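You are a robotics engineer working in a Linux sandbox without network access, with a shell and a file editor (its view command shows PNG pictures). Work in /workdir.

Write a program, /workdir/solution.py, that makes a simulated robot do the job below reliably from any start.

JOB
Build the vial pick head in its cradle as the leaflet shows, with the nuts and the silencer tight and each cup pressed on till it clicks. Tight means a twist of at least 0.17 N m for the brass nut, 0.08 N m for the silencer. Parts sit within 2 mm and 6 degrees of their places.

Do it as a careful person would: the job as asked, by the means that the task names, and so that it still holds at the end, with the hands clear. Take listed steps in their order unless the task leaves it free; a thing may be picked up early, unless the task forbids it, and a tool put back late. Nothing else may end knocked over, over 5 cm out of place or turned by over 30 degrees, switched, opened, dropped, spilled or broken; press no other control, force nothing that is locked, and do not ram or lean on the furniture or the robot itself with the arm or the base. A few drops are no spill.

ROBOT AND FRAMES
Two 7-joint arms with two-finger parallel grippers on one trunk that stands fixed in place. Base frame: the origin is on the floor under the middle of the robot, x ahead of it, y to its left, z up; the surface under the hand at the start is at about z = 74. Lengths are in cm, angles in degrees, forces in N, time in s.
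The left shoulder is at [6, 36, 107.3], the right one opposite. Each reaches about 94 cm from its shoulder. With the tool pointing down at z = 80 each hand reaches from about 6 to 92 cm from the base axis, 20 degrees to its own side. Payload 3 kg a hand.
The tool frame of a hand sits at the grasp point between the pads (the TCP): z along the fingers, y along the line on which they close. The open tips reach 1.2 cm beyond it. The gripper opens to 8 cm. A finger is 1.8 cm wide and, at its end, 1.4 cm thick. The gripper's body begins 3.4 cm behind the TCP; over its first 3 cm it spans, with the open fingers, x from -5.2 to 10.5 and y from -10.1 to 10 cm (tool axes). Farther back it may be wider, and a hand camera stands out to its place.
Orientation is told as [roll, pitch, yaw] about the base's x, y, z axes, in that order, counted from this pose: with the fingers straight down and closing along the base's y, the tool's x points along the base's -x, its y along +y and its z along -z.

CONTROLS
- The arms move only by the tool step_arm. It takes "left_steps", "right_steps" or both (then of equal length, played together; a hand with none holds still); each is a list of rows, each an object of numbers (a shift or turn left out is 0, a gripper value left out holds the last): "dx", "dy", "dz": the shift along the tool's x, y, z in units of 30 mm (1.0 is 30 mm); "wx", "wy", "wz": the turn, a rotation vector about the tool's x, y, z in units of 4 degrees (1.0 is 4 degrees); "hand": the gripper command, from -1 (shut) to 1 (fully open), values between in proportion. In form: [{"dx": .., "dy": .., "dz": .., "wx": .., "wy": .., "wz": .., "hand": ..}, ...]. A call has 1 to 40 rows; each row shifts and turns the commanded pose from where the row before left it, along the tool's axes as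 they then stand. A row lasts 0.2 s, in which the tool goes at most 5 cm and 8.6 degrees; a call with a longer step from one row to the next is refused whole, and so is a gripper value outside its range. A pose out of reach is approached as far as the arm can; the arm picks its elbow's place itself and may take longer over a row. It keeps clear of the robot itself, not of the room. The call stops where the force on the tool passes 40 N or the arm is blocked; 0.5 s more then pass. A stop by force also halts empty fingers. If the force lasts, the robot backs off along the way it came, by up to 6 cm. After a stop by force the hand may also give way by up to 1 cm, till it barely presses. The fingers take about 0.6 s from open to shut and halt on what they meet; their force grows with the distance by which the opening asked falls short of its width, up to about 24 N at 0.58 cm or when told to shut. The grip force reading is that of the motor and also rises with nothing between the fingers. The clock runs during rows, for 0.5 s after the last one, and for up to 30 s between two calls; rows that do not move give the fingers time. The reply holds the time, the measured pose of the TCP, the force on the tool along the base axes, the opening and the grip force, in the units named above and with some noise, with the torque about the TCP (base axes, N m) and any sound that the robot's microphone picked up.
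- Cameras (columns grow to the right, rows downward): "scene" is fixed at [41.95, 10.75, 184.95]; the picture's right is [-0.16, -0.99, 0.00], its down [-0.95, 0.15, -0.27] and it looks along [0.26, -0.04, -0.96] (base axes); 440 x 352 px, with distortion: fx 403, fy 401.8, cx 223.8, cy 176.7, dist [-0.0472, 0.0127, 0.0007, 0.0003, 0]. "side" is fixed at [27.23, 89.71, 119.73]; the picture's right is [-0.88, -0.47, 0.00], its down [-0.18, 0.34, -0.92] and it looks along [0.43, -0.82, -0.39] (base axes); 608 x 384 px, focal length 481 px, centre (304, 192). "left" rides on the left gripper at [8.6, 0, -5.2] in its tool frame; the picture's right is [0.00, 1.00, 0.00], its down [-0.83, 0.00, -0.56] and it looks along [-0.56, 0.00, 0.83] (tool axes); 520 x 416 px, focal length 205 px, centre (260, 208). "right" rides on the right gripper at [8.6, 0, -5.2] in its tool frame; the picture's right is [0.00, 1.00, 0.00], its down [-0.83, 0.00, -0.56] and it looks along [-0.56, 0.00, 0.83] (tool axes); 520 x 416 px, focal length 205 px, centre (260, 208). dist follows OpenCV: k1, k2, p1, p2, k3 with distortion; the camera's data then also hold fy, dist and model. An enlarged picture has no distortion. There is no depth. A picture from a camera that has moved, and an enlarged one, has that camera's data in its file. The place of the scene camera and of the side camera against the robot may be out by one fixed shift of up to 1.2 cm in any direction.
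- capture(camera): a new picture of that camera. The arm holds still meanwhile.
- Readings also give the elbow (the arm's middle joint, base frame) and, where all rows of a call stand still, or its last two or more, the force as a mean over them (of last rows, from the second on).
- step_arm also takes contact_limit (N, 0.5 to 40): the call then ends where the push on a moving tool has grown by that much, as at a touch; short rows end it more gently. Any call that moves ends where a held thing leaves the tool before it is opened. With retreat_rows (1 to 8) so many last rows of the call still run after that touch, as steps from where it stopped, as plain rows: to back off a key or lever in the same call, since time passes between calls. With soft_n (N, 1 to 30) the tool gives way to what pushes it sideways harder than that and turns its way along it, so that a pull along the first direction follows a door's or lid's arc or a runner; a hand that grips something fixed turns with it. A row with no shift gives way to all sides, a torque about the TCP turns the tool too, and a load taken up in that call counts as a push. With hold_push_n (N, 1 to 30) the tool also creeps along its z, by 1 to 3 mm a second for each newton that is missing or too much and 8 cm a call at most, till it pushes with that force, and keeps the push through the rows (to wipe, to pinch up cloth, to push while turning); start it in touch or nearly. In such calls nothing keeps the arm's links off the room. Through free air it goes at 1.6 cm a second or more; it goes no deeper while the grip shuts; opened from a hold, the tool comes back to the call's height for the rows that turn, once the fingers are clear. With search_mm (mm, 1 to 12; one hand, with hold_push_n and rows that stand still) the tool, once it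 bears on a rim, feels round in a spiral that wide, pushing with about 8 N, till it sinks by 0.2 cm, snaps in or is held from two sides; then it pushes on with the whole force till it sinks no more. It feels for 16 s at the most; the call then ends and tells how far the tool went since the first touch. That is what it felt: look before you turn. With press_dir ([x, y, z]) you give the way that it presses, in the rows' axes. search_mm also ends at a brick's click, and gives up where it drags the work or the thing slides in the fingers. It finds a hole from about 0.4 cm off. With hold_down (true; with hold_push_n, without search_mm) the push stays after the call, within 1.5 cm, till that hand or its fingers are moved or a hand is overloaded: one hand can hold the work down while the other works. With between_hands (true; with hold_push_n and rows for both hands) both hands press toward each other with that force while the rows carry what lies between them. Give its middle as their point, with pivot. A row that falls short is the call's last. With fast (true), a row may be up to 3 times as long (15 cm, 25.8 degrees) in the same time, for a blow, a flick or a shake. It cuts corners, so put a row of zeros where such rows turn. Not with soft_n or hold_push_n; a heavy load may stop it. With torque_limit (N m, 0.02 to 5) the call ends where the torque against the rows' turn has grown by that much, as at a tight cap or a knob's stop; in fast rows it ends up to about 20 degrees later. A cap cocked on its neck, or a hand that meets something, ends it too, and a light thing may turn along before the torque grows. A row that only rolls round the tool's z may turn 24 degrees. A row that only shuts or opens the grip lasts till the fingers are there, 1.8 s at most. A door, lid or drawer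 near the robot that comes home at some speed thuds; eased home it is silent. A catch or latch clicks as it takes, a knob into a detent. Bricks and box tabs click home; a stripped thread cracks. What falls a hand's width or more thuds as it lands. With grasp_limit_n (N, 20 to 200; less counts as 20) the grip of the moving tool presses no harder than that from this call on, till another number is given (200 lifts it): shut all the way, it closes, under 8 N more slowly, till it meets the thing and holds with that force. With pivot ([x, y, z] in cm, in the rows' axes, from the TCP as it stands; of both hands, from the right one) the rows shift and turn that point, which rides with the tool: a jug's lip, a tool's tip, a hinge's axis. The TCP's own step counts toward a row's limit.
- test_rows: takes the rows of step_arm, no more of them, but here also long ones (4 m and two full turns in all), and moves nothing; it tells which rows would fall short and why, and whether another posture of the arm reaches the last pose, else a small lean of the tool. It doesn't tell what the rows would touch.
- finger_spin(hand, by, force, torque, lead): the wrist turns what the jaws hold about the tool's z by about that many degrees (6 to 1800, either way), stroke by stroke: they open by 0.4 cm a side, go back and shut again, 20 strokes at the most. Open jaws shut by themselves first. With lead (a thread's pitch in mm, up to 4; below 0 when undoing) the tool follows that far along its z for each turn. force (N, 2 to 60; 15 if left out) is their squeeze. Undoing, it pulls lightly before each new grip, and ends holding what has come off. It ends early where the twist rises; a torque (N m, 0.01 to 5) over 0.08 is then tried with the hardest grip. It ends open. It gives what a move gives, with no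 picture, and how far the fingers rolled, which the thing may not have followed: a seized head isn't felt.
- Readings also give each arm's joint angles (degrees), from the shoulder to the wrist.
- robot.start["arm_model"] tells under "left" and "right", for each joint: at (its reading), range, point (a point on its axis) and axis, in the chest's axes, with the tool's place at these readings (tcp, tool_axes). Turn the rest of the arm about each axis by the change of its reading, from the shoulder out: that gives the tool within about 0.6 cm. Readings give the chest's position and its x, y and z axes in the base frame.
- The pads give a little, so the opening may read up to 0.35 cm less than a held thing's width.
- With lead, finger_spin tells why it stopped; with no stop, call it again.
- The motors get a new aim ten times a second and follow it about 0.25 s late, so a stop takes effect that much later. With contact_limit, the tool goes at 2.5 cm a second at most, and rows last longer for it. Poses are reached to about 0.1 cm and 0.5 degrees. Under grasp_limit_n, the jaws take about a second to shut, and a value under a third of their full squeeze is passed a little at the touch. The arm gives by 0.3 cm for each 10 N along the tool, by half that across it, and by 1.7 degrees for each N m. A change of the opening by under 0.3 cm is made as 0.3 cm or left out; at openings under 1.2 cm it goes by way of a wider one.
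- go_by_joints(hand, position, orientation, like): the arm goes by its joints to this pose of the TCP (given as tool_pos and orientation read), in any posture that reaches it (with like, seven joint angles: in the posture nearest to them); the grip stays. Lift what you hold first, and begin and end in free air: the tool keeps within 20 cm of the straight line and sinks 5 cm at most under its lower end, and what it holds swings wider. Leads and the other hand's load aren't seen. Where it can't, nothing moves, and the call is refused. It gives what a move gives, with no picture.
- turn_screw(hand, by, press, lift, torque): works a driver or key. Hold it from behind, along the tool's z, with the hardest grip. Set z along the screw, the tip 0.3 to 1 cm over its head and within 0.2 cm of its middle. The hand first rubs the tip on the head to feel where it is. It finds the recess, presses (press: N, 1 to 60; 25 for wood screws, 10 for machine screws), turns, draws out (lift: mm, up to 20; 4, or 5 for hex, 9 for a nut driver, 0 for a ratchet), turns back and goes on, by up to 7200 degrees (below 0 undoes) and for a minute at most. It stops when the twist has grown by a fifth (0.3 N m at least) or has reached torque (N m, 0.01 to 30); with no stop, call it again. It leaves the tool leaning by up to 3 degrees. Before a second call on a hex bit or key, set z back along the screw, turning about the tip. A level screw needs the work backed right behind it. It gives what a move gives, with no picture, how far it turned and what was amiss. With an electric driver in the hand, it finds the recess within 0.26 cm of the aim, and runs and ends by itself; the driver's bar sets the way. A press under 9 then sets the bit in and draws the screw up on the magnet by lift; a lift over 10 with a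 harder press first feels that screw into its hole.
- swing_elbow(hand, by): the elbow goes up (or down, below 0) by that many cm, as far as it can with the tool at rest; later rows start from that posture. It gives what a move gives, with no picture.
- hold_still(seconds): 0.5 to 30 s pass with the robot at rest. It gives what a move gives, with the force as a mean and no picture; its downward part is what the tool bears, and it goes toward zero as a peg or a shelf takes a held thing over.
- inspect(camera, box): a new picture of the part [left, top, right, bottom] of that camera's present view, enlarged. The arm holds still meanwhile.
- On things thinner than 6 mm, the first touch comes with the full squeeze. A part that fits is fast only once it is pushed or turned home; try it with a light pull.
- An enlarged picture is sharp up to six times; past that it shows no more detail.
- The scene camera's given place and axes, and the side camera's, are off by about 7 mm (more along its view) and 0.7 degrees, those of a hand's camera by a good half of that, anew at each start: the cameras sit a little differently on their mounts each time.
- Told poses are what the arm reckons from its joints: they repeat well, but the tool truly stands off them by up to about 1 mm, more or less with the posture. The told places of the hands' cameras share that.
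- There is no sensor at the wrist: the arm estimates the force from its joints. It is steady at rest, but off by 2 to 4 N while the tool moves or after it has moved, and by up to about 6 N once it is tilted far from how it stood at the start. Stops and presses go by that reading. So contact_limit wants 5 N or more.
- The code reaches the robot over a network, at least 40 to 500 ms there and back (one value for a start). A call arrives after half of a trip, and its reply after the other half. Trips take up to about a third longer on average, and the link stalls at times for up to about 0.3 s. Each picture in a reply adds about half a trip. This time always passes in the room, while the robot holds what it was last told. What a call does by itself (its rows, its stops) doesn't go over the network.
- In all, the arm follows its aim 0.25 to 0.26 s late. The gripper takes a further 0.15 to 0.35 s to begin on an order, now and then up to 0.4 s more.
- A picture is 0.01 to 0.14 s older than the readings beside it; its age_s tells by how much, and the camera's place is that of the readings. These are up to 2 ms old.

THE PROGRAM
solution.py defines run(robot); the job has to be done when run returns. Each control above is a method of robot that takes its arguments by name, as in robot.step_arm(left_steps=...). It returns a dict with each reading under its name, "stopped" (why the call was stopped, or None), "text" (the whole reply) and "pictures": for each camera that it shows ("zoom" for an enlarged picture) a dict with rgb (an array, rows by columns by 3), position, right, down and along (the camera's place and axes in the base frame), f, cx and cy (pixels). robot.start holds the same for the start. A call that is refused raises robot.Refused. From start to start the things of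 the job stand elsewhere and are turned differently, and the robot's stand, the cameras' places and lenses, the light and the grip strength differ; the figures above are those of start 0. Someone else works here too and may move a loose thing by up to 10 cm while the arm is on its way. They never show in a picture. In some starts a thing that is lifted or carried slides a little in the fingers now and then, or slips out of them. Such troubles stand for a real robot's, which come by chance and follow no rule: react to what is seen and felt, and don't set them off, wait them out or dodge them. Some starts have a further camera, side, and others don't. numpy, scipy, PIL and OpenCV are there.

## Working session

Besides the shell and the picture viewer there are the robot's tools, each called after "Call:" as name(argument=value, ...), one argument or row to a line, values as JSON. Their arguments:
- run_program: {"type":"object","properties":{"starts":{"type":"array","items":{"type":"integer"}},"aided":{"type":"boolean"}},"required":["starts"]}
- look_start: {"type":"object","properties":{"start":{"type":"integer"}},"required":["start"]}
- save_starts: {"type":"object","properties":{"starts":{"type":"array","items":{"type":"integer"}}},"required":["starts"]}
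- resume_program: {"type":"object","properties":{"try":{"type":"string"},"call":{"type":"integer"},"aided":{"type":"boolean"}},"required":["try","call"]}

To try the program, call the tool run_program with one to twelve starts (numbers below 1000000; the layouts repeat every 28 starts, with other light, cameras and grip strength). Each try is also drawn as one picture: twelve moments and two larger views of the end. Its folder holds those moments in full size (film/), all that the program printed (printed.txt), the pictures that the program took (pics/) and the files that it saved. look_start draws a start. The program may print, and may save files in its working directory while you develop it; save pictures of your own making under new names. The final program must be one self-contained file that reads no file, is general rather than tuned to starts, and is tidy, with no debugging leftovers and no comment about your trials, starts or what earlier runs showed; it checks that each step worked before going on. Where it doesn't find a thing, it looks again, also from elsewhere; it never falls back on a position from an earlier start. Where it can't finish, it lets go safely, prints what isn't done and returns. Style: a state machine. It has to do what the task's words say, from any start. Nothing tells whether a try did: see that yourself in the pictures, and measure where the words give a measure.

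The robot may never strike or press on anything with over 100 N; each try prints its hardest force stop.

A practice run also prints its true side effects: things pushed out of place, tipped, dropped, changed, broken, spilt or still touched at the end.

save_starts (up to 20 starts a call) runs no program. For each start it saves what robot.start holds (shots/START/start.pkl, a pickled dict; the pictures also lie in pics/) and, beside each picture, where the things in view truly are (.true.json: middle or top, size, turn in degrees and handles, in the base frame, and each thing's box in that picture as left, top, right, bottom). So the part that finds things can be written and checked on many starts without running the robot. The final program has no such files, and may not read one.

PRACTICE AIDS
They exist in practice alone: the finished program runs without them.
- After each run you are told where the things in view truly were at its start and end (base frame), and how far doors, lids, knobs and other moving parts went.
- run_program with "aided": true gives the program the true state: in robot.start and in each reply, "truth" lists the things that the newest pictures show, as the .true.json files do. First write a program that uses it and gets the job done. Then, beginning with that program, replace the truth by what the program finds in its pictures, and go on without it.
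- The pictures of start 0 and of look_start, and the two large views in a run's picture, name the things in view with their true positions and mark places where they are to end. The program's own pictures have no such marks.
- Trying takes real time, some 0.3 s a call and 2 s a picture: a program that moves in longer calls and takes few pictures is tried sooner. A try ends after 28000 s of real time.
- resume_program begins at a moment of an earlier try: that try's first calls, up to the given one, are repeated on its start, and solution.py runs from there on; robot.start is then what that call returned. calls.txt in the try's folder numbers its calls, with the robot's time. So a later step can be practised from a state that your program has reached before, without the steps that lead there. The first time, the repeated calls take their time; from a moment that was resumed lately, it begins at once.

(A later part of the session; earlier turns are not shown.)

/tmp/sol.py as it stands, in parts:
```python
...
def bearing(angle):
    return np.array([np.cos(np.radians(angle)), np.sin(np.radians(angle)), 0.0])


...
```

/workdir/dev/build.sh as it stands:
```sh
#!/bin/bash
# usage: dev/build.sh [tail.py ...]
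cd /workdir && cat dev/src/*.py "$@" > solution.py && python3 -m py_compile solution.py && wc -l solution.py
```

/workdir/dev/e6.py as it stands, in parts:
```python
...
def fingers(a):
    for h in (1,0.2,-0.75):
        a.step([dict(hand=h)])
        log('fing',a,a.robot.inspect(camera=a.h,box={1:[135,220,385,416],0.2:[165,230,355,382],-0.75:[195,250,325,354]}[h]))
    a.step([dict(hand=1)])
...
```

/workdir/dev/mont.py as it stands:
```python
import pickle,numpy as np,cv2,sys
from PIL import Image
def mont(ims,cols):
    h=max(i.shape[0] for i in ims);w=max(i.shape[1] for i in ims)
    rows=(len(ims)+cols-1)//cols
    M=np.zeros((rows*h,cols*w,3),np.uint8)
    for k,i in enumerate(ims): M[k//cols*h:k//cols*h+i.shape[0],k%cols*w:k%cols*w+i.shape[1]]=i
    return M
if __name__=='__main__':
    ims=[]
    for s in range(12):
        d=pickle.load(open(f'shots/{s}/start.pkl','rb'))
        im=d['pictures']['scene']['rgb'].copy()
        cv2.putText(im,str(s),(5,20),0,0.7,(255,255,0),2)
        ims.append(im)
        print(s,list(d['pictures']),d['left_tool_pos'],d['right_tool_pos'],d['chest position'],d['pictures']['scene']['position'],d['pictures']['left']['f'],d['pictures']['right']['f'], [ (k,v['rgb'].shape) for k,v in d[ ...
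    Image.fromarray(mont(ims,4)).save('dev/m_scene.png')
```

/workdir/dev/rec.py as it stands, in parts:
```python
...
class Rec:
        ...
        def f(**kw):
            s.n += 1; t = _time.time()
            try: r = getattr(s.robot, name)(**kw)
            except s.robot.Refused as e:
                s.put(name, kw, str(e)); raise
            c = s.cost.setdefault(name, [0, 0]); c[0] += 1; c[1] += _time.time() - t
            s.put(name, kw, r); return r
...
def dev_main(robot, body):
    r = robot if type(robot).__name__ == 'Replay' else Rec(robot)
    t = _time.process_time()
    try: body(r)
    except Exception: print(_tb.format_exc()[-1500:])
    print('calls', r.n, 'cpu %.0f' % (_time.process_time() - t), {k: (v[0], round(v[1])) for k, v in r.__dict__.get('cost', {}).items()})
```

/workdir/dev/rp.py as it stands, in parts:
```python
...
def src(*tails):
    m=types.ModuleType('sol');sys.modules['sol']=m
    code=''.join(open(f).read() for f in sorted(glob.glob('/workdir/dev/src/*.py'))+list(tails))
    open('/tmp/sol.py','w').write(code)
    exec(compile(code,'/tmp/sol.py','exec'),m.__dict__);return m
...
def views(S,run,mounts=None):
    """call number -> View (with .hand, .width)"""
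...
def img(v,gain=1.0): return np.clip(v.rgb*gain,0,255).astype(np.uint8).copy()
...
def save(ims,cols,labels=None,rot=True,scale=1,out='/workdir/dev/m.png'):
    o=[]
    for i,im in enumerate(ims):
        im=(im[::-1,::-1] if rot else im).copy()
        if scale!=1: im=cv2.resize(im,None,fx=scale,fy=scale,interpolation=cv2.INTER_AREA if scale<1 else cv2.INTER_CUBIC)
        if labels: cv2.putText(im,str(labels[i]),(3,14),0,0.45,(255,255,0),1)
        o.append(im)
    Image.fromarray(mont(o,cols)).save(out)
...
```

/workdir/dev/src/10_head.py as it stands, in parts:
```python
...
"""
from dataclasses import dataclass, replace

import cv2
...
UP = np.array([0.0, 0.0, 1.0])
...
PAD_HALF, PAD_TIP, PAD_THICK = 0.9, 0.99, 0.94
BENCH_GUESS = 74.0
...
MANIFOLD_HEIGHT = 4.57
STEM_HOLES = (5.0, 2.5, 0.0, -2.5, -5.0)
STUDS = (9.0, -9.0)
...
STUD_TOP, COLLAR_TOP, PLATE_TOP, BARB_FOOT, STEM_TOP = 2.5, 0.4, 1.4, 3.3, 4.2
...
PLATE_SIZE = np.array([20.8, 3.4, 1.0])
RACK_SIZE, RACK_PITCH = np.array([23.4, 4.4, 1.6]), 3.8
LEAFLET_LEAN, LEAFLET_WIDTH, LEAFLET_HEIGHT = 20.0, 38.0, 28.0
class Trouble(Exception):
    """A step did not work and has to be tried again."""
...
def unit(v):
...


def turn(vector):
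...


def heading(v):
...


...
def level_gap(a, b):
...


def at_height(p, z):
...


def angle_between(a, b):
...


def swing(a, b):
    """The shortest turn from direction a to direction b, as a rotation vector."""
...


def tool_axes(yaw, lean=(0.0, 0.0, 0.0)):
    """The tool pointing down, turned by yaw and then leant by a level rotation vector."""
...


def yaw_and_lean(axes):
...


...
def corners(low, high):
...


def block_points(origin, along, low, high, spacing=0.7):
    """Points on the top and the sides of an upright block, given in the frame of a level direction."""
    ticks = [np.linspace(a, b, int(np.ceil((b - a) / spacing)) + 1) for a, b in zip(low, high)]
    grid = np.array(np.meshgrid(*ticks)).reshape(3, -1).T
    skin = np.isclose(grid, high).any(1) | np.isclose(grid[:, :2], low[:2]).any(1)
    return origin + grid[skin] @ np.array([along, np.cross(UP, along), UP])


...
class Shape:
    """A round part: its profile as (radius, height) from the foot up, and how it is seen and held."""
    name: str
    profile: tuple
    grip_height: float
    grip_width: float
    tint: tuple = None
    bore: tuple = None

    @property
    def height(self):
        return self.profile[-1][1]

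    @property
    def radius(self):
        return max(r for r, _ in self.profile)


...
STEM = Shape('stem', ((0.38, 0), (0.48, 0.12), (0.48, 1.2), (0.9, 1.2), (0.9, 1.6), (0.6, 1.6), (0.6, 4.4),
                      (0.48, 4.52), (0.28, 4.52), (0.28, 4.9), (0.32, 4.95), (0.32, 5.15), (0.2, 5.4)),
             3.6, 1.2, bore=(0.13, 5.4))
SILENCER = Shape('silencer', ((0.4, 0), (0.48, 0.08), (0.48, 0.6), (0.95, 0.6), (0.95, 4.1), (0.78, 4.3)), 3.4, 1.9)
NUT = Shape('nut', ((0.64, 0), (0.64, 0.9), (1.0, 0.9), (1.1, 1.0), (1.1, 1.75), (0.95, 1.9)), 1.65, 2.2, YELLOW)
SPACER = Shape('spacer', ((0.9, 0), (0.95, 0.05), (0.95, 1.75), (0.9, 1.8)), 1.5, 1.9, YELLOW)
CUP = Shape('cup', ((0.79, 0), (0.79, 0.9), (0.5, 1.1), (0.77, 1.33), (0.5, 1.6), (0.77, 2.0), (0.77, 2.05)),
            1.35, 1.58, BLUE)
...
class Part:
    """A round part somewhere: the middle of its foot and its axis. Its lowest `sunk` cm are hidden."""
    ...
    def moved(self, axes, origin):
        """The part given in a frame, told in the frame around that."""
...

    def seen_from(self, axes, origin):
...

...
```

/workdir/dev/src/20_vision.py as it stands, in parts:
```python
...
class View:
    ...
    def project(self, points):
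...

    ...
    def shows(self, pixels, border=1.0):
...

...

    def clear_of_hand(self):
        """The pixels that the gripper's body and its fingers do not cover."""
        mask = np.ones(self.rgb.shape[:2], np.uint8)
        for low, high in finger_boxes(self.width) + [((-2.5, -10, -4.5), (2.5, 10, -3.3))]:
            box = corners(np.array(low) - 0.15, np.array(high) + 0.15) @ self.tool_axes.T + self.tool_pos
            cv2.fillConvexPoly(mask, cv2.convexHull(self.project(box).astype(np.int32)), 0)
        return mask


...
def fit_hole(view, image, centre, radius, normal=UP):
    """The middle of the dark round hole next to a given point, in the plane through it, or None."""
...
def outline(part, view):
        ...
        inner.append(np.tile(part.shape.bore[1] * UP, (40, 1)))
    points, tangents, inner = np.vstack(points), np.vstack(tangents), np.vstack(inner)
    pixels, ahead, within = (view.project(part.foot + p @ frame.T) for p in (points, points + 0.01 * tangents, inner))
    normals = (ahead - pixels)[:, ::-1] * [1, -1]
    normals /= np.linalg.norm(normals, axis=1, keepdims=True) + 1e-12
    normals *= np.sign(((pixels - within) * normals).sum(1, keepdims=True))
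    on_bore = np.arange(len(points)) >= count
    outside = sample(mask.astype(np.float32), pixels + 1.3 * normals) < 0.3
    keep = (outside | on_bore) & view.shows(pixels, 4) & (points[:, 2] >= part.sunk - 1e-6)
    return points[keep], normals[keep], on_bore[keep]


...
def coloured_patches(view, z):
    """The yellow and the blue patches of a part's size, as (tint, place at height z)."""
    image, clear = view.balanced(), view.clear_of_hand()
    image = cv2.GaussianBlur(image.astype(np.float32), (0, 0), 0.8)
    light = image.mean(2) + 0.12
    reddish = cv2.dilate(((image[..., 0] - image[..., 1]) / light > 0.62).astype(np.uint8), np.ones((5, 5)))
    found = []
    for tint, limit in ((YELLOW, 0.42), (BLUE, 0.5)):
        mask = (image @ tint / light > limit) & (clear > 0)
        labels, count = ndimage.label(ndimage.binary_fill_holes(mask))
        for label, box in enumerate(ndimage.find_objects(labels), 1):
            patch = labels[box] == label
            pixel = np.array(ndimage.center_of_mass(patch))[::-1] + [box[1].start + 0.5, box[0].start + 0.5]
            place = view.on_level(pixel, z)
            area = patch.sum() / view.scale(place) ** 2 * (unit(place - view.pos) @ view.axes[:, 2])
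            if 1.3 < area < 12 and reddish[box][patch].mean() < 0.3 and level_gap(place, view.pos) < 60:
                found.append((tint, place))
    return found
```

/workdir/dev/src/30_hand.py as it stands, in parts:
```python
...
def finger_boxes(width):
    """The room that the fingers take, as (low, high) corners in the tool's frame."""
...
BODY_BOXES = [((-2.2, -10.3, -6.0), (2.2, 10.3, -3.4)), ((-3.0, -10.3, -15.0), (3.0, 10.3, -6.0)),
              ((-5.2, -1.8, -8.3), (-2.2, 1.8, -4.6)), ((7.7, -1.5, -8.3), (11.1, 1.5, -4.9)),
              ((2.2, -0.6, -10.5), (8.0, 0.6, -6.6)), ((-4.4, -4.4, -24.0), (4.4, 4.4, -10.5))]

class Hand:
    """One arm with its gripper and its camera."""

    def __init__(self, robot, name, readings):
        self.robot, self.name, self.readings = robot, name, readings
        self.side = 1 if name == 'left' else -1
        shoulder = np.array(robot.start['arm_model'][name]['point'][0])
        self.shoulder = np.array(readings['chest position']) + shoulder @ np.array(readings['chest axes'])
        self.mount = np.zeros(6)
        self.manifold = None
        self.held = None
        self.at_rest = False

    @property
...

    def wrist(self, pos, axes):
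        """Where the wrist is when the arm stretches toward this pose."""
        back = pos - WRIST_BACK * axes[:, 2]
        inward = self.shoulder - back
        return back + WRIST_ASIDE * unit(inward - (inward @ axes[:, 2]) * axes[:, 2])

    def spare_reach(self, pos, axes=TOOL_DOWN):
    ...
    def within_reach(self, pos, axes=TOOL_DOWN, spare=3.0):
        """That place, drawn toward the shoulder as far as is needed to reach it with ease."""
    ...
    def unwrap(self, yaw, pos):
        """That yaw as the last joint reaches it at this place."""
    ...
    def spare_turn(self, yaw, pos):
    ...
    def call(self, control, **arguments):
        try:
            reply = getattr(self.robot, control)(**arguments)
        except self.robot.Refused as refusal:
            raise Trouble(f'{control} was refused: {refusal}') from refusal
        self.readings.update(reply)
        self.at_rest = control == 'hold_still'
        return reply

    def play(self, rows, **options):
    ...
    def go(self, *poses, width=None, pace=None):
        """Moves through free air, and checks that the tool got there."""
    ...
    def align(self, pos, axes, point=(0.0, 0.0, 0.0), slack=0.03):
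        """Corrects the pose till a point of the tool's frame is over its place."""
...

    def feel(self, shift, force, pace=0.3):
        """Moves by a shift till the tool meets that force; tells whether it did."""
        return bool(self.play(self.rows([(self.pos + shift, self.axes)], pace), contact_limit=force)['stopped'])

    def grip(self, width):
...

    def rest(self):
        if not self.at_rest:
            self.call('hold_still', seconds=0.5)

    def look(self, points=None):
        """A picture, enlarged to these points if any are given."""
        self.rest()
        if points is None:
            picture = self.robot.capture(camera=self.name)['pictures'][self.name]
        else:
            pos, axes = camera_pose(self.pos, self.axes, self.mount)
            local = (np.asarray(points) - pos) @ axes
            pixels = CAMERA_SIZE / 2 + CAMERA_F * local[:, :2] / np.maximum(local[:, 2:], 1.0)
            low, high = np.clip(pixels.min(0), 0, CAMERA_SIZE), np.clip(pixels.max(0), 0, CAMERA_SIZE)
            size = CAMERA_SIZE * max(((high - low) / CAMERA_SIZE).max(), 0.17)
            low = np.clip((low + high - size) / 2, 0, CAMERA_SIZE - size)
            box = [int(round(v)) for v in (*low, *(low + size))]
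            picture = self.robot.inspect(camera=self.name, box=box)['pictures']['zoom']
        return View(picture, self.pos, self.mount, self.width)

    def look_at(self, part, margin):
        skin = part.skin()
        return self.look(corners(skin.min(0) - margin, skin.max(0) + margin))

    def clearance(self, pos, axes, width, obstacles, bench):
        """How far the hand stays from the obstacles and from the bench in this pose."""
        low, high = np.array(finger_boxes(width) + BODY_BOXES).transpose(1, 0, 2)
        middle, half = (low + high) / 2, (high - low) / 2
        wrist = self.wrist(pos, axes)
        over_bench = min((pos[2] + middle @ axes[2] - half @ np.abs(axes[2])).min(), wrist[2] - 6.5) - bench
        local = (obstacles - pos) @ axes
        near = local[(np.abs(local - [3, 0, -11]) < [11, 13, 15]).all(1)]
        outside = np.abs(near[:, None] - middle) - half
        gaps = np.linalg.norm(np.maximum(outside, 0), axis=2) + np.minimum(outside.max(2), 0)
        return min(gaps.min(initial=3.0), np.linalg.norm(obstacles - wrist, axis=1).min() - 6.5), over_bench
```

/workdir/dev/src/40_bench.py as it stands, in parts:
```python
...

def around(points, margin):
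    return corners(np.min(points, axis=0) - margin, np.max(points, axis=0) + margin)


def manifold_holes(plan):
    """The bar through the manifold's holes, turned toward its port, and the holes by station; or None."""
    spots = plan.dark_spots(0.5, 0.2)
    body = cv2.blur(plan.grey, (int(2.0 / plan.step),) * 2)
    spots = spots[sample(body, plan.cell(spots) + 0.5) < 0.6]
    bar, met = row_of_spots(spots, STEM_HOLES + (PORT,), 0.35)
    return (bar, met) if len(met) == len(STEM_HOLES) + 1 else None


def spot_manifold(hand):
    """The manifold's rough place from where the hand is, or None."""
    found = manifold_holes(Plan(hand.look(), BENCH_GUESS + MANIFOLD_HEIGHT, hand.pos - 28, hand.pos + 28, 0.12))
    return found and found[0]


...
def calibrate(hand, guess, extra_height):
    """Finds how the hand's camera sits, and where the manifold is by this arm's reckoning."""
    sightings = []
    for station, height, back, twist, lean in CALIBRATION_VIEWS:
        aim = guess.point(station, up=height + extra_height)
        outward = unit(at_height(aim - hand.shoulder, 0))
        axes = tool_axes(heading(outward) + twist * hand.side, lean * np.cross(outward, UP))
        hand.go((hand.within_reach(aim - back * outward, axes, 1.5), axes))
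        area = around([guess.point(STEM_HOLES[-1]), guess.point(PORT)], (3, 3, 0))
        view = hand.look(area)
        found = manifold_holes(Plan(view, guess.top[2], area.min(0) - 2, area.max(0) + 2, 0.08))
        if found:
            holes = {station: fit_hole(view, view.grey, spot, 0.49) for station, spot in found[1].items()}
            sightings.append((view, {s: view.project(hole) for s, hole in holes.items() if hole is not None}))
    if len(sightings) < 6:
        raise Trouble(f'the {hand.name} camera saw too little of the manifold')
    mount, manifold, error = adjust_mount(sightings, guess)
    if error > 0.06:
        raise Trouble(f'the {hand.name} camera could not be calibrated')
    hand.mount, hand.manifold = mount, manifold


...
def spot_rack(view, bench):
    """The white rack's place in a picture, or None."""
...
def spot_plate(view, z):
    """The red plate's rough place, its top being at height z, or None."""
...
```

View /workdir/dev/m.png

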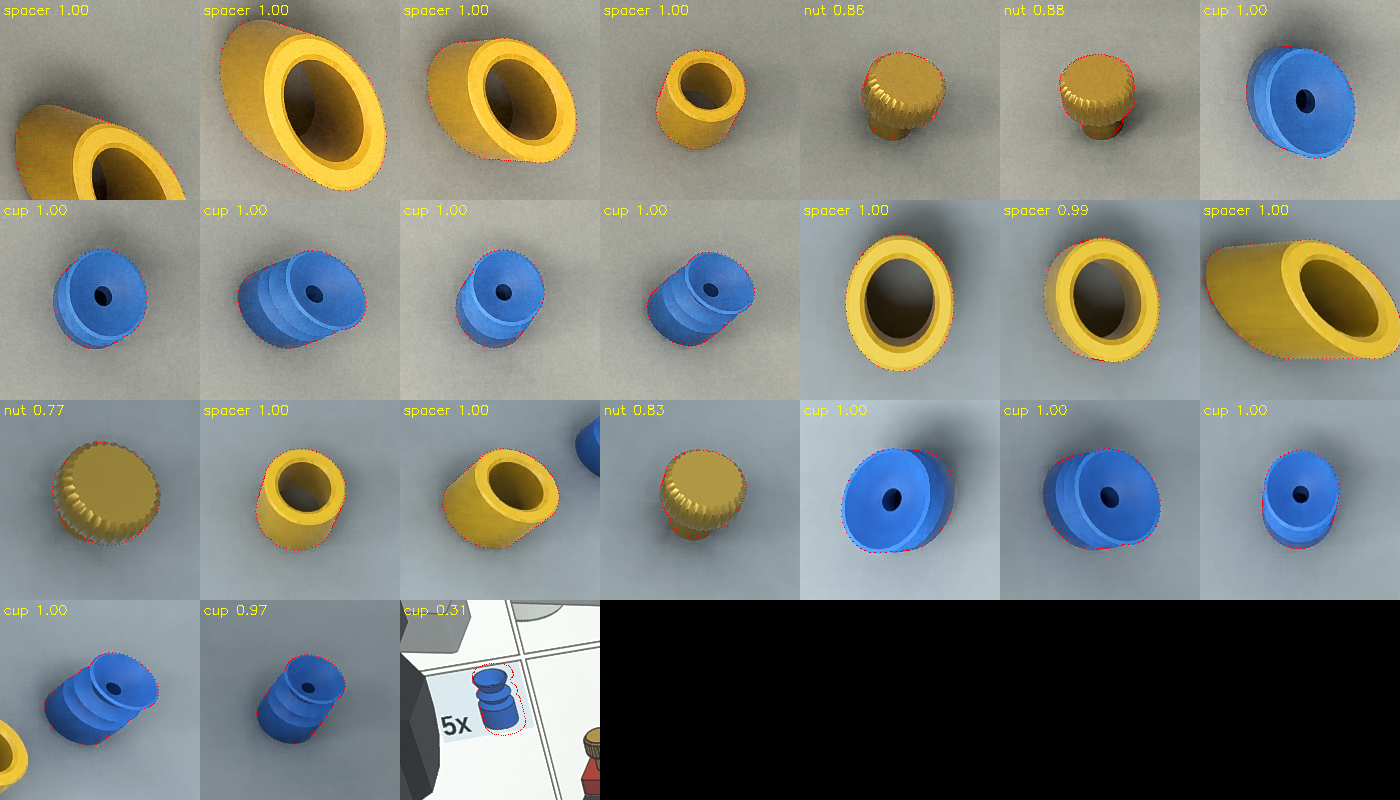

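```bash
cd /workdir/dev && python3 - <<'EOF'
p='src/20_vision.py';s=open(p).read()
s=s.replace('''    def clear_of_hand(self):''','''    def behind_fingers(self, points):
        """Tells for each point whether a finger stands between it and the camera."""
        eye, local = (self.pos - self.tool_pos) @ self.tool_axes, (points - self.tool_pos) @ self.tool_axes
        boxes = np.array(finger_boxes(self.width - 0.06))
        shares = (boxes[None] - eye) / (local - eye + 1e-9)[:, None, None]
        enter, leave = shares.min(2).max(2), shares.max(2).min(2)
        return ((enter < leave) & (enter < 1.0) & (leave > 0)).any(1)

    def clear_of_hand(self):''')
s=s.replace('''(points[:, 2] >= part.sunk - 1e-6)
''','''(points[:, 2] >= part.sunk - 1e-6)
    keep &= ~view.behind_fingers(part.foot + points @ frame.T)
''')
s=s.replace("        labels, count = ndimage.label(ndimage.binary_fill_holes(mask))","        labels = ndimage.label(ndimage.binary_fill_holes(mask))[0]")
open(p,'w').write(s)

p='src/10_head.py';s=open(p).read()
s=s.replace('''from dataclasses import dataclass, replace
''','''from collections import Counter
from dataclasses import dataclass, replace
from enum import Enum, auto
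''')
s=s.replace('''def block_points(''','''def around(points, margin):
    return corners(np.min(points, axis=0) - margin, np.max(points, axis=0) + margin)


def gaps_to_path(points, start, end):
    """The level distances of points from the straight way between two places."""
    way, offsets = (end - start)[:2], (points - start)[:, :2]
    share = np.clip(offsets @ way / max(way @ way, 1e-9), 0, 1)
    return np.linalg.norm(offsets - share[:, None] * way, axis=1)


def block_points(''')
s=s.replace("RACK_SIZE, RACK_PITCH = np.array([23.4, 4.4, 1.6]), 3.8","RACK_SIZE, RACK_STATIONS = np.array([23.0, 5.0, 1.6]), (9.5, 5.7, 1.9, -1.9, -5.7, -9.5)")
s=s.replace('''    bore: tuple = None

''','''    bore: tuple = None
    spigot: float = 0.0

''')
s=s.replace("3.6, 1.2, bore=(0.13, 5.4))","3.6, 1.2, bore=(0.13, 5.4), spigot=1.2)")
s=s.replace("(0.95, 4.1), (0.78, 4.3)), 3.4, 1.9)","(0.95, 4.1), (0.78, 4.3)),\n                 3.6, 1.9, spigot=0.6)")
open(p,'w').write(s)

p='src/40_bench.py';s=open(p).read()
a=s.index('def around');b=s.index('def manifold_holes')
s=s[:a]+s[b:]
s=s.replace('''def spot_manifold(hand):''','''def manifold_skin(manifold):
    """Points on the manifold with its studs, its air fitting and its cradle."""
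    blocks = (((-10.5, -2.3, -2.6), (15.1, 2.3, 0)), ((-11.7, -3.4, -4.3), (-7.0, 3.4, -1.1)),
              ((11.6, -3.4, -4.3), (16.3, 3.4, -1.1)), ((-13.5, -5.0, -4.5), (18.1, 5.0, -4.2)),
              ((6.7, 2.3, -2.2), (8.3, 4.6, -0.5)), *(((s - 0.3, -0.3, 0), (s + 0.3, 0.3, STUD_TOP)) for s in STUDS))
    return np.vstack([block_points(manifold.top, manifold.along, np.array(low), np.array(high))
                      for low, high in blocks])


def spot_manifold(hand):''')
open(p,'w').write(s)

p='src/30_hand.py';s=open(p).read()
s=s.replace('''    def look(self, points=None):
        """A picture, enlarged to these points if any are given."""
        self.rest()
''','''    def look(self, points=None):
        """A picture, enlarged to these points if any are given."""
''')
s=s.replace('''    def look_at(self, part, margin):
        skin = part.skin()
        return self.look(corners(skin.min(0) - margin, skin.max(0) + margin))
''','''    def look_at(self, part, margin):
        return self.look(around(part.skin(), margin))
''')
s=s.replace('''    def rest(self):
        if not self.at_rest:
            self.call('hold_still', seconds=0.5)
''','''    def settle(self):
        self.call('hold_still', seconds=0.5)
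''')
s=s.replace("        self.at_rest = control == 'hold_still'\n","").replace("        self.at_rest = False\n","")
s=s.replace('''    def wrist(self, pos, axes):''','''    @property
    def carried(self):
        """The held part in the base frame."""
        return self.held.moved(self.axes, self.pos)

    def wrist(self, pos, axes):''')
s=s.replace('''    def feel(self, shift, force, pace=0.3):
        """Moves by a shift till the tool meets that force; tells whether it did."""
        return bool(self.play(self.rows([(self.pos + shift, self.axes)], pace), contact_limit=force)['stopped'])
''','''    def feel(self, *places, force=8.0, pace=0.5):
        """Moves through these places till the tool meets that force; tells whether it did."""
        rows = self.rows([(place, self.axes) for place in places], pace)
        return bool(self.play(rows, contact_limit=force)['stopped'])
''')
open(p,'w').write(s)
p='src/40_bench.py';s=open(p).read()
s=s.replace('''        area = around([guess.point(STEM_HOLES[-1])''','''        hand.settle()
        area = around([guess.point(STEM_HOLES[-1])''')
open(p,'w').write(s)
EOF
cat > src/50_cell.py <<'EOF'


# ---------------------------------------------------------------- handling

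HOVER = 4.5
GOOD_FIT = 0.6


@dataclass(frozen=True)
class Place:
    """Where a part belongs: its station on the manifold, and its foot's height as it enters and when it is home."""
    shape: Shape
    station: float
    mouth: float
    home: float

    def part(self, manifold):
        return Part(self.shape, manifold.point(self.station, up=self.home), UP, self.shape.spigot)


class Cell:
    """What is known of the bench, and the moves of the two hands over it."""

    def __init__(self, robot):
        readings = dict(robot.start)
        self.left, self.right = Hand(robot, 'left', readings), Hand(robot, 'right', readings)
        self.bench = BENCH_GUESS
        self.leaflet = np.empty((0, 3))
        self.rack = self.plate = None
        self.loose, self.filled = [], []

    def other(self, hand):
        return self.right if hand is self.left else self.left

    def obstacles(self, without=None):
        """Points on everything that stands on the bench but the leaflet."""
        manifold = self.left.manifold
        skins = [part.skin() for part in self.loose if part is not without]
        skins += [place.part(manifold).skin() for place in self.filled]
        skins += [bar.skin(size) for bar, size in ((self.rack, RACK_SIZE), (self.plate, PLATE_SIZE))
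                  if bar is not None and bar is not without]
        return np.vstack([manifold_skin(manifold), *skins])

    # ---- getting about

    def park(self, hand):
        home = hand.shoulder + (34, 4 * hand.side, -6)
        if np.linalg.norm(hand.pos - home) > 2:
            over = max(hand.pos[2], self.bench + 14)
            hand.travel(home, tool_axes(-25 * hand.side), over)

    def travel(self, hand, pos, axes, width=None):
        """Takes a hand to a pose, over whatever stands on the way, once the other one is out of it."""
        self.park(self.other(hand))
        over = self.bench + 16
        if self.left.manifold is not None:
            points = self.obstacles()
            gaps = gaps_to_path(points, hand.pos, pos)
            hang, span = hand.load_size()
            body = max(body_depth(hand.axes), body_depth(axes))
            over = 1.5 + max(points[gaps < span + 2, 2].max(initial=self.bench + 1) + hang,
                             points[gaps < 16, 2].max(initial=self.bench) + body)
        hand.travel(pos, axes, over, width)

    def overlook(self, hand, place, height=24.0):
        """A wide picture with that place of the bench in its middle, below the fingers."""
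        axes = tool_axes(0.0, (0, -12, 0))
        pos = hand.within_reach(at_height(place, self.bench + height) - (0.55 * height - 2, 0, 0), axes)
        self.travel(hand, pos, axes, 8.0)
        return hand.look()

    # ---- finding loose parts

    def identify(self, hand, tint, place):
        """The part that a coloured patch is, or None."""
        view = hand.look(around([place], 2.2))
        fits = [fit_part(Part(shape, at_height(place, self.bench), UP), [view], (1, 1, 0.03), reach=0.9)
                for shape in (NUT, SPACER, CUP) if shape.tint == tint]
        part, share = max(fits, key=lambda fit: fit[1])
        return part if share > GOOD_FIT else None

    def take_stock(self, hand, view):
        """Brings the list of nuts, spacers and cups up to date with a wide picture."""
        patches = [(tint, place) for tint, place in coloured_patches(view, self.bench + 1.0)
                   if self.is_on_open_bench(view, place)]
        for part in [part for part in self.loose if part.shape.tint]:
            same = [patch for patch in patches if patch[0] == part.shape.tint and level_gap(patch[1], part.middle) < 0.8]
            patches = [patch for patch in patches if not any(patch is match for match in same)]
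            if not same and view.sees(part.middle):
                self.loose.remove(part)
        for tint, place in patches:
            part = self.identify(hand, tint, place)
            if part and all(level_gap(part.middle, known.middle) > 1.0 for known in self.loose):
                self.loose.append(part)

    def is_on_open_bench(self, view, place):
        """Tells whether the line of sight to a place passes neither the manifold nor the leaflet."""
        things = np.vstack([self.leaflet, manifold_skin(self.left.manifold),
                            *(filled.part(self.left.manifold).skin() for filled in self.filled)])
        sight = unit(place - view.pos)
        nearer = things[(things - place) @ sight < 0.5]
        return np.linalg.norm(np.cross(nearer - place, sight), axis=1).min(initial=9) > 0.7

    def read_rack(self, rough):
        """Measures the rack from right above it and lists the stems and the silencer that stand in it."""
        hand = self.left
        axes = tool_axes(heading(rough.along * np.sign(-rough.along[1])) + 90)
        self.travel(hand, hand.within_reach(rough.top + 17 * UP - 6.5 * axes[:, 0], axes), axes, 8.0)
        rack = spot_rack(hand.look(), self.bench)
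        if rack is None:
            raise Trouble('the rack is not where it was seen')
        self.rack, self.loose = rack, [part for part in self.loose if not part.sunk]
        for half in (RACK_STATIONS[:3], RACK_STATIONS[3:]):
            view = hand.look(around([rack.point(s, up=up) for s in half for up in (0, 4)], 1.8))
            for station in half:
                fits = [fit_part(Part(shape, rack.point(station, up=-shape.spigot), UP, shape.spigot), [view],
                                 (1, 1, 0.03), reach=0.9) for shape in (STEM, SILENCER)]
                part, share = max(fits, key=lambda fit: fit[1])
                if share > GOOD_FIT:
                    self.loose.append(part)

    # ---- picking up and putting down

    def grasp_point(self, part, axes):
        """Where the tool holds a part, high enough to keep the fingertips off the bench."""
        point = part.point(part.shape.grip_height)
        tips = PAD_HALF * abs(axes[2, 0]) + 2.5 * abs(axes[2, 1]) + 1.2 * abs(axes[2, 2])
        return at_height(point, max(point[2], self.bench + tips + 0.12))

    def plan_grasp(self, hand, part, steepest_lean=0):
        """The tool's axes for taking a part with the most room and the least lean, or None."""
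        obstacles = np.vstack([self.obstacles(part), self.leaflet])
        obstacles = obstacles[np.linalg.norm(obstacles - part.middle, axis=1) < 36]
        now = hand.unwrap(yaw_and_lean(hand.axes)[0], hand.pos)
        liked = self.liked_yaw(hand, part, now)
        options = []
        for yaw in range(0, 360, 10):
            if hand.spare_turn(yaw, part.foot) < 6:
                continue
            for pitch in range(-steepest_lean, steepest_lean + 1, 5):
                for roll in (0, -7, 7, -14, 14) if pitch else (0,):
                    axes = tool_axes(yaw) @ turn([0, pitch, 0]) @ turn([roll, 0, 0])
                    spare = hand.spare_reach(self.grasp_point(part, axes), axes)
                    cost = abs(hand.unwrap(yaw, part.foot) - liked) / 150 + abs(pitch) / 25 + abs(roll) / 4
                    if spare > 0.15:
                        options.append((cost + 2 * max(0.0, 1.2 - spare), axes))
        best, lowest = None, np.inf
        for cost, axes in sorted(options, key=lambda option: option[0]):
            if cost >= lowest:
                break
            room = hand.room(self.grasp_point(part, axes), axes, part.shape.opening, obstacles, self.bench)
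            cost += 8 * max(0.0, 1.0 - room)
            if room > 0.25 and cost < lowest:
                best, lowest = axes, cost
        return best

    def liked_yaw(self, hand, part, now):
        if part.sunk:
            return hand.unwrap(heading(self.rack.along * np.sign(-self.rack.along[1])) + 40, part.foot)
        return heading(hand.manifold.along) + 30 if hand is self.left else heading(part.foot - hand.shoulder)

    def pick(self, hand, part, axes):
        """Measures a part from close by and takes it."""
        shape, back = part.shape, -axes[:, 2]
        self.travel(hand, self.grasp_point(part, axes) + HOVER * back, axes, shape.opening)
        hand.settle()
        seen, share = fit_part(part, [hand.look_at(part, 1.0)], (1, 1, 0.03), reach=0.8)
        if share < GOOD_FIT:
            raise Trouble(f'a {shape.name} is not where it was seen')
        part.foot, part.axis = seen.foot, seen.axis
        point = self.grasp_point(part, hand.axes)
        if hand.feel(point + (HOVER - 1) * back, point, force=9):
            raise Trouble(f'the {hand.name} hand met something on its way down to a {shape.name}')
        hand.grip(0.0)
        if not -0.45 < hand.width - shape.grip_width < 0.25:
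            raise Trouble(f'the {hand.name} hand missed a {shape.name}')
        self.loose.remove(part)
        hand.held = replace(part, sunk=0.0).seen_from(hand.axes, hand.pos)
        hand.held.foot[1] -= hand.held.point(shape.grip_height)[1]
        hand.go((hand.pos + (part.sunk + 0.8) * UP, hand.axes), pace=0.8)

    def check_hold(self, hand, view):
        """Measures how the part lies in the fingers."""
        loose = hand.axes @ np.diag([0.15, 0.05, 0.25])
        seen, share = fit_part(hand.carried, [view], loose, lean=3.0, reach=0.6, slide=hand.axes[:, 0])
        if share < GOOD_FIT:
            raise Trouble(f'the {hand.held.shape.name} is not seen in the {hand.name} hand')
        hand.held = seen.seen_from(hand.axes, hand.pos)

    def upright_pose(self, hand, foot, axes):
        """The pose of the tool, next to these axes, in which the held part stands upright on that point."""
        lean = swing(axes @ hand.held.axis, UP)
        if np.linalg.norm(lean) > 1.0:
            axes = turn(lean) @ axes
        return foot - axes @ hand.held.foot, axes

    def plan_drop(self, hand):
        """A free spot of the bench that both hands reach with ease, and the tool's axes there."""
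        obstacles, taker = self.obstacles(), self.other(hand)
        manifold = hand.manifold
        front = np.sign(np.cross(UP, manifold.along) @ (hand.shoulder - manifold.top))
        spots = [at_height(manifold.point(station, front * across), self.bench)
                 for station in np.arange(-8, 24, 1.5) for across in np.arange(9, 20, 1.5)]
        options = []
        for spot in spots:
            gap = np.linalg.norm((obstacles - spot)[:, :2], axis=1).min()
            if gap > 3.0 and min(hand.spare_reach(spot + UP), taker.spare_reach(spot + UP)) > 2.5:
                options.append((level_gap(spot, manifold.point(4, front * 13)) + 4 * max(0.0, 3.8 - gap), spot))
        for _, spot in sorted(options, key=lambda option: option[0]):
            for twist in (0, 20, -20, 40, -40, 65, -65, 90, -90):
                pos, axes = self.upright_pose(hand, spot, turn(UP * twist) @ hand.axes)
                if (hand.spare_turn(yaw_and_lean(axes)[0], pos) > 6
                        and hand.room(pos, axes, hand.held.shape.opening, obstacles, -np.inf) > 0.8):
                    return spot, axes
        raise Trouble('there is no free spot on the bench')

    def put_down(self, hand):
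        """Stands the held part on the bench where both hands reach it, and returns it."""
        spot, axes = self.plan_drop(hand)
        self.travel(hand, *self.upright_pose(hand, spot + 1.5 * UP, axes))
        self.check_hold(hand, hand.look_at(hand.carried, 0.8))
        pos, axes = self.upright_pose(hand, spot, hand.axes)
        if angle_between(axes[:, 2], hand.axes[:, 2]) > 0.5:
            hand.go((pos + UP, axes))
        hand.feel(pos - 0.4 * UP, force=6, pace=0.3)
        part = Part(hand.held.shape, at_height(hand.carried.foot, self.bench), UP)
        self.let_go(hand)
        self.loose.append(part)
        return part

    def let_go(self, hand, back=3.5):
        opening, hand.held = hand.held.shape.opening, None
        hand.grip(opening)
        hand.go((hand.pos - back * hand.axes[:, 2], hand.axes), pace=1.5)
EOF
python3 - <<'EOF'
p='/workdir/dev/src/30_hand.py';s=open(p).read()
a=s.index('    def clearance(')
s=s[:a]+'''    def load_size(self):
        """How far the fingers and their load reach below the tool's middle, and how far around it."""
        if self.held is None:
            return 1.5, 4.0
        if isinstance(self.held, Bar):
            return 2.0, PLATE_SIZE[0] / 2
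        return max(1.5, self.pos[2] - self.carried.skin()[:, 2].min()), 3.0

    def room(self, pos, axes, width, obstacles, bench):
        """How far the hand stays from the obstacles, and its body from the bench, in this pose and on the way in."""
        low, high = np.array(finger_boxes(width) + BODY_BOXES).transpose(1, 0, 2)
        low[:, 2] -= 2.0
        middle, half = (low + high) / 2, (high - low) / 2
        local = (obstacles - pos) @ axes
        near = local[(np.abs(local - [3, 0, -12]) < [10, 12, 15]).all(1)]
        outside = np.abs(near[:, None] - middle) - half
        gaps = np.linalg.norm(np.maximum(outside, 0), axis=2) + np.minimum(outside.max(2), 0)
        wrist = self.wrist(pos, axes)
        return min(gaps.min(initial=2.0), np.linalg.norm(obstacles - wrist, axis=1).min(initial=99) - 6.5,
                   pos[2] - body_depth(axes) - bench, wrist[2] - 6.5 - bench)
'''
s=s.replace('''class Hand:''','''def body_depth(axes):
    """How far the gripper's body reaches below the tool's middle."""
    return -min((corners(low, high) @ axes[2]).min() for low, high in BODY_BOXES)


class Hand:''')
open(p,'w').write(s)
p='/workdir/dev/src/10_head.py';s=open(p).read()
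s=s.replace('''    @property
    def radius(self):
        return max(r for r, _ in self.profile)
''','''    @property
    def radius(self):
        return max(r for r, _ in self.profile)

    @property
    def opening(self):
        return self.grip_width + 1.2
''')
open(p,'w').write(s)
p='/workdir/dev/src/20_vision.py';s=open(p).read()
s=s.replace('''    @property
    def grey(self):''','''    def sees(self, point):
        """Tells whether a point lies well within the picture and clear of the hand."""
        pixel = self.project(point)
        clear = cv2.erode(self.clear_of_hand(), np.ones((21, 21), np.uint8))
        return bool(self.shows(pixel, 20) and clear[int(pixel[1]), int(pixel[0])])

    @property
    def grey(self):''')
open(p,'w').write(s)
EOF
cat > x2.py <<'EOF'
_fit=fit_part
FITS=[]
def fit_part(guess,views,*a,**k):
    p,share=_fit(guess,views,*a,**k);FITS.append((REC.n,views[-1],guess,p,share));return p,share
def seat(c,hand,place):
    m=hand.manifold;mouth=m.point(place.station,up=place.mouth)
    c.travel(hand,*c.upright_pose(hand,mouth+1.5*UP,tool_axes(heading(m.along))))
    hand.settle();h0=hand.held
    v=hand.look(around(np.vstack([hand.carried.skin(),mouth]),0.9));c.check_hold(hand,v)
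    hole=fit_hole(v,v.grey,mouth,0.5)
    print(REC.n,'held',h0.foot,h0.axis,'->',hand.held.foot,hand.held.axis,'share %.2f'%FITS[-1][-1],'hole',None if hole is None else hole-mouth,'w',hand.width)
    if hole is not None: mouth=hole
    pos,axes=c.upright_pose(hand,mouth+0.3*UP,hand.axes)
    hand.align(pos,axes,hand.held.foot)
    print(REC.n,'aligned',hand.carried.foot-mouth)
    t=hand.feel(hand.pos-1.9*UP,force=8,pace=0.3)
    print(REC.n,'felt',t,hand.carried.foot-mouth,hand.readings['left_force'],hand.readings['stopped'])
    c.let_go(hand);c.filled.append(place)
    p,share=fit_part(place.part(m),[hand.look_at(place.part(m),0.8)],(.1,.1,.5),lean=2,reach=0.5,slide=hand.axes[:,0])
    print(REC.n,'after',p.foot-place.part(m).foot,p.tilt,share)
def body(robot):
    global REC;REC=robot
    c=Cell(robot);L,R=c.left,c.right
    c.travel(L,np.array([66,12,97.]),tool_axes(0))
    g=spot_manifold(L);calibrate(L,g,0);print(L.mount,L.manifold);m=L.manifold;c.bench=m.top[2]-MANIFOLD_HEIGHT
    v=c.overlook(L,np.array([76,36,0.]))
    c.plate=spot_plate(v,c.bench+1);r=spot_rack(v,c.bench);print(REC.n,c.plate,r)
    c.read_rack(r);print(c.rack,[(p.shape.name,p.foot) for p in c.loose],[round(f[-1],2) for f in FITS])
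    for s in STEM_HOLES:
        part=min((p for p in c.loose if p.shape is STEM),key=lambda p:p.foot[1])
        f0=part.foot;c.pick(L,part,c.plan_grasp(L,part));print(REC.n,'picked',part.foot-f0,'share %.2f'%FITS[-1][-1])
        seat(c,L,Place(STEM,s,0,-1.2))
def run(robot): dev_main(robot,body)
EOF
cd ..; dev/build.sh dev/rec.py dev/x2.py
```

```text
1149 solution.py
```

Call:
run_program(
  starts=[0],
  aided=true,
)

```text
start 0: the program ran to its end; ended at 38 s after 29 calls; force stops 0; side effects: none; picture: runs/012_start0/film.png
truly, at the start (base frame, cm): red keeper plate middle [87.4, 37.2, 74.5], turned -81.0 degrees; cup stem middle [61.9, 47.0, 77.1], turned -61.0 degrees; yellow spacer middle [57.8, 1.9, 74.9], turned -126.0 degrees; cup stem middle [63.8, 43.7, 77.1], turned -61.0 degrees; yellow spacer middle [64.5, -7.2, 74.9], turned -118.0 degrees; cup stem middle [65.7, 40.4, 77.1], turned -61.0 degrees; yellow spacer middle [65.2, -14.7, 74.9], turned -87.0 degrees; cup stem middle [67.5, 37.1, 77.1], turned -61.0 degrees; yellow spacer middle [57.8, -22.2, 74.9], turned -114.0 degrees; cup stem middle [69.4, 33.8, 77.1], turned -61.0 degrees; yellow spacer middle [69.1, -36.1, 74.9], turned -56.0 degrees; silencer middle [60.1, 50.4, 77.1], turned -61.0 degrees; suction cup middle [73.6, -9.7, 75.0], turned -113.0 degrees; suction cup middle [60.4, -10.6, 75.0], turned -126.0 degrees; suction cup middle [76.4, -22.6, 75.0], turned -68.0 degrees; suction cup middle [70.5, -28.1, 75.0], turned -74.0 degrees
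truly, at the end (base frame, cm): red keeper plate middle [87.4, 37.2, 74.5], turned -81.0 degrees; cup stem middle [61.9, 47.0, 77.1], turned -61.0 degrees; yellow spacer middle [57.8, 1.9, 74.9], turned -126.0 degrees; cup stem middle [63.8, 43.7, 77.1], turned -61.0 degrees; yellow spacer middle [64.5, -7.2, 74.9], turned -118.0 degrees; cup stem middle [65.7, 40.4, 77.1], turned -61.0 degrees; yellow spacer middle [65.2, -14.7, 74.9], turned -87.0 degrees; cup stem middle [67.5, 37.1, 77.1], turned -61.0 degrees; yellow spacer middle [57.8, -22.2, 74.9], turned -114.0 degrees; cup stem middle [69.4, 33.8, 77.1], turned -61.0 degrees; yellow spacer middle [69.1, -36.1, 74.9], turned -56.0 degrees; silencer middle [60.1, 50.4, 77.1], turned -61.0 degrees; suction cup middle [73.6, -9.7, 75.0], turned -113.0 degrees; suction cup middle [60.4, -10.6, 75.0], turned -126.0 degrees; suction cup middle [76.4, -22.6, 75.0], turned -68.0 degrees; suction cup middle [70.5, -28.1, 75.0], turned -74.0 degrees
[-0.08  0.1  -0.69 -0.09  0.21 -0.11] Bar(top=array([76.96, 11.99, 78.5 ]), along=array([-0., -1.,  0.]))
29 Bar(top=array([86.89, 37.15, 74.93]), along=array([-0.16,  0.99,  0.  ])) None
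Traceback (most recent call last):
  File "solution.py", line 1114, in dev_main
    try: body(r)
         ~~~~^^^
  File "solution.py", line 1144, in body
    c.read_rack(r);print(c.rack,[(p.shape.name,p.foot) for p in c.loose],[round(f[-1],2) for f in FITS])
    ~~~~~~~~~~~^^^
  File "solution.py", line 959, in read_rack
    axes = tool_axes(heading(rough.along * np.sign(-rough.along[1])) + 90)
                             ^^^^^^^^^^^
AttributeError: 'NoneType' object has no attribute 'along'

calls 29 cpu 3 {'step_arm': (11, 26), 'capture': (2, 2), 'hold_still': (8, 9), 'inspect': (8, 7)}
```

```bash
cd /workdir/dev && python3 rp.py 012 -n 2-4,26-29 -c 2 -s 1
```

```text
[3, 27, 29]
```

View /workdir/dev/m.png

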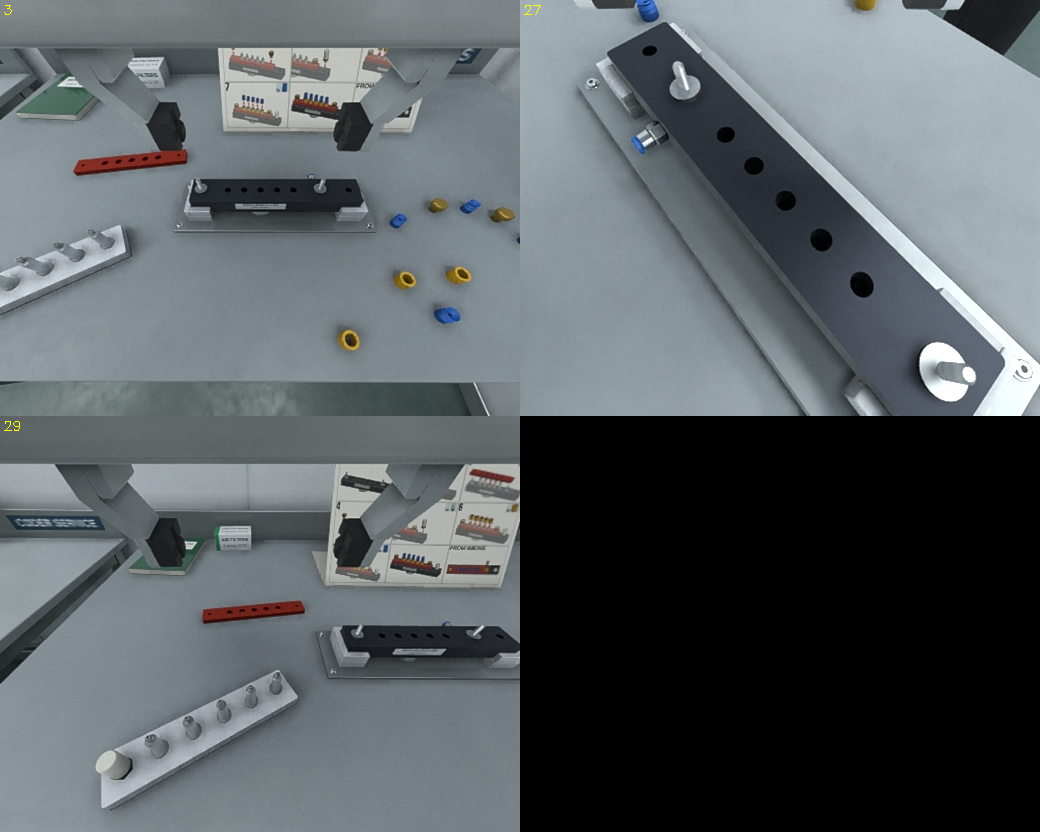

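```bash
cd /workdir/dev && cat > t15.py <<'EOF'
from rp import *
S=src()
def rect(v,o,ex,ey,w,h,s,grid=1.0):
    a=np.arange(-w,w,1/s);b=np.arange(h,-h,-1/s);B,A=np.meshgrid(b,a,indexing='ij')
    X=np.array(o)+A[...,None]*np.array(ex)+B[...,None]*np.array(ey)
    im=cv2.remap(img(v),(v.project(X)-.5).astype(np.float32),None,cv2.INTER_CUBIC)
    for t in np.arange(-np.floor(w/grid)*grid,w,grid):
        for u in np.arange(-np.floor(h/grid)*grid,h,grid):
            cv2.circle(im,(int(round((t+w)*s)),int(round((h-u)*s))),1 if abs(t)>1e-6 and abs(u)>1e-6 else 2,(0,255,0),-1)
    return im
if __name__=='__main__':
    v=views(S,'011_start7',dict(left=np.array([-0.07,0.15,-0.24,-0.24,0.19,-0.15])))[31]
    w=views(S,'012',dict(left=np.array([-0.08,0.1,-0.69,-0.09,0.21,-0.11])))[29]
    a=S.bearing(-61)
    save([rect(v,[61.93,34.5,75.6],[0,-1,0],[1,0,0],13,4,45),rect(w,[64.73,42.07,75.55],a,np.cross(S.UP,a),13,4,45)],1,rot=False)
EOF
python3 t15.py
```

```text
(no output)
```

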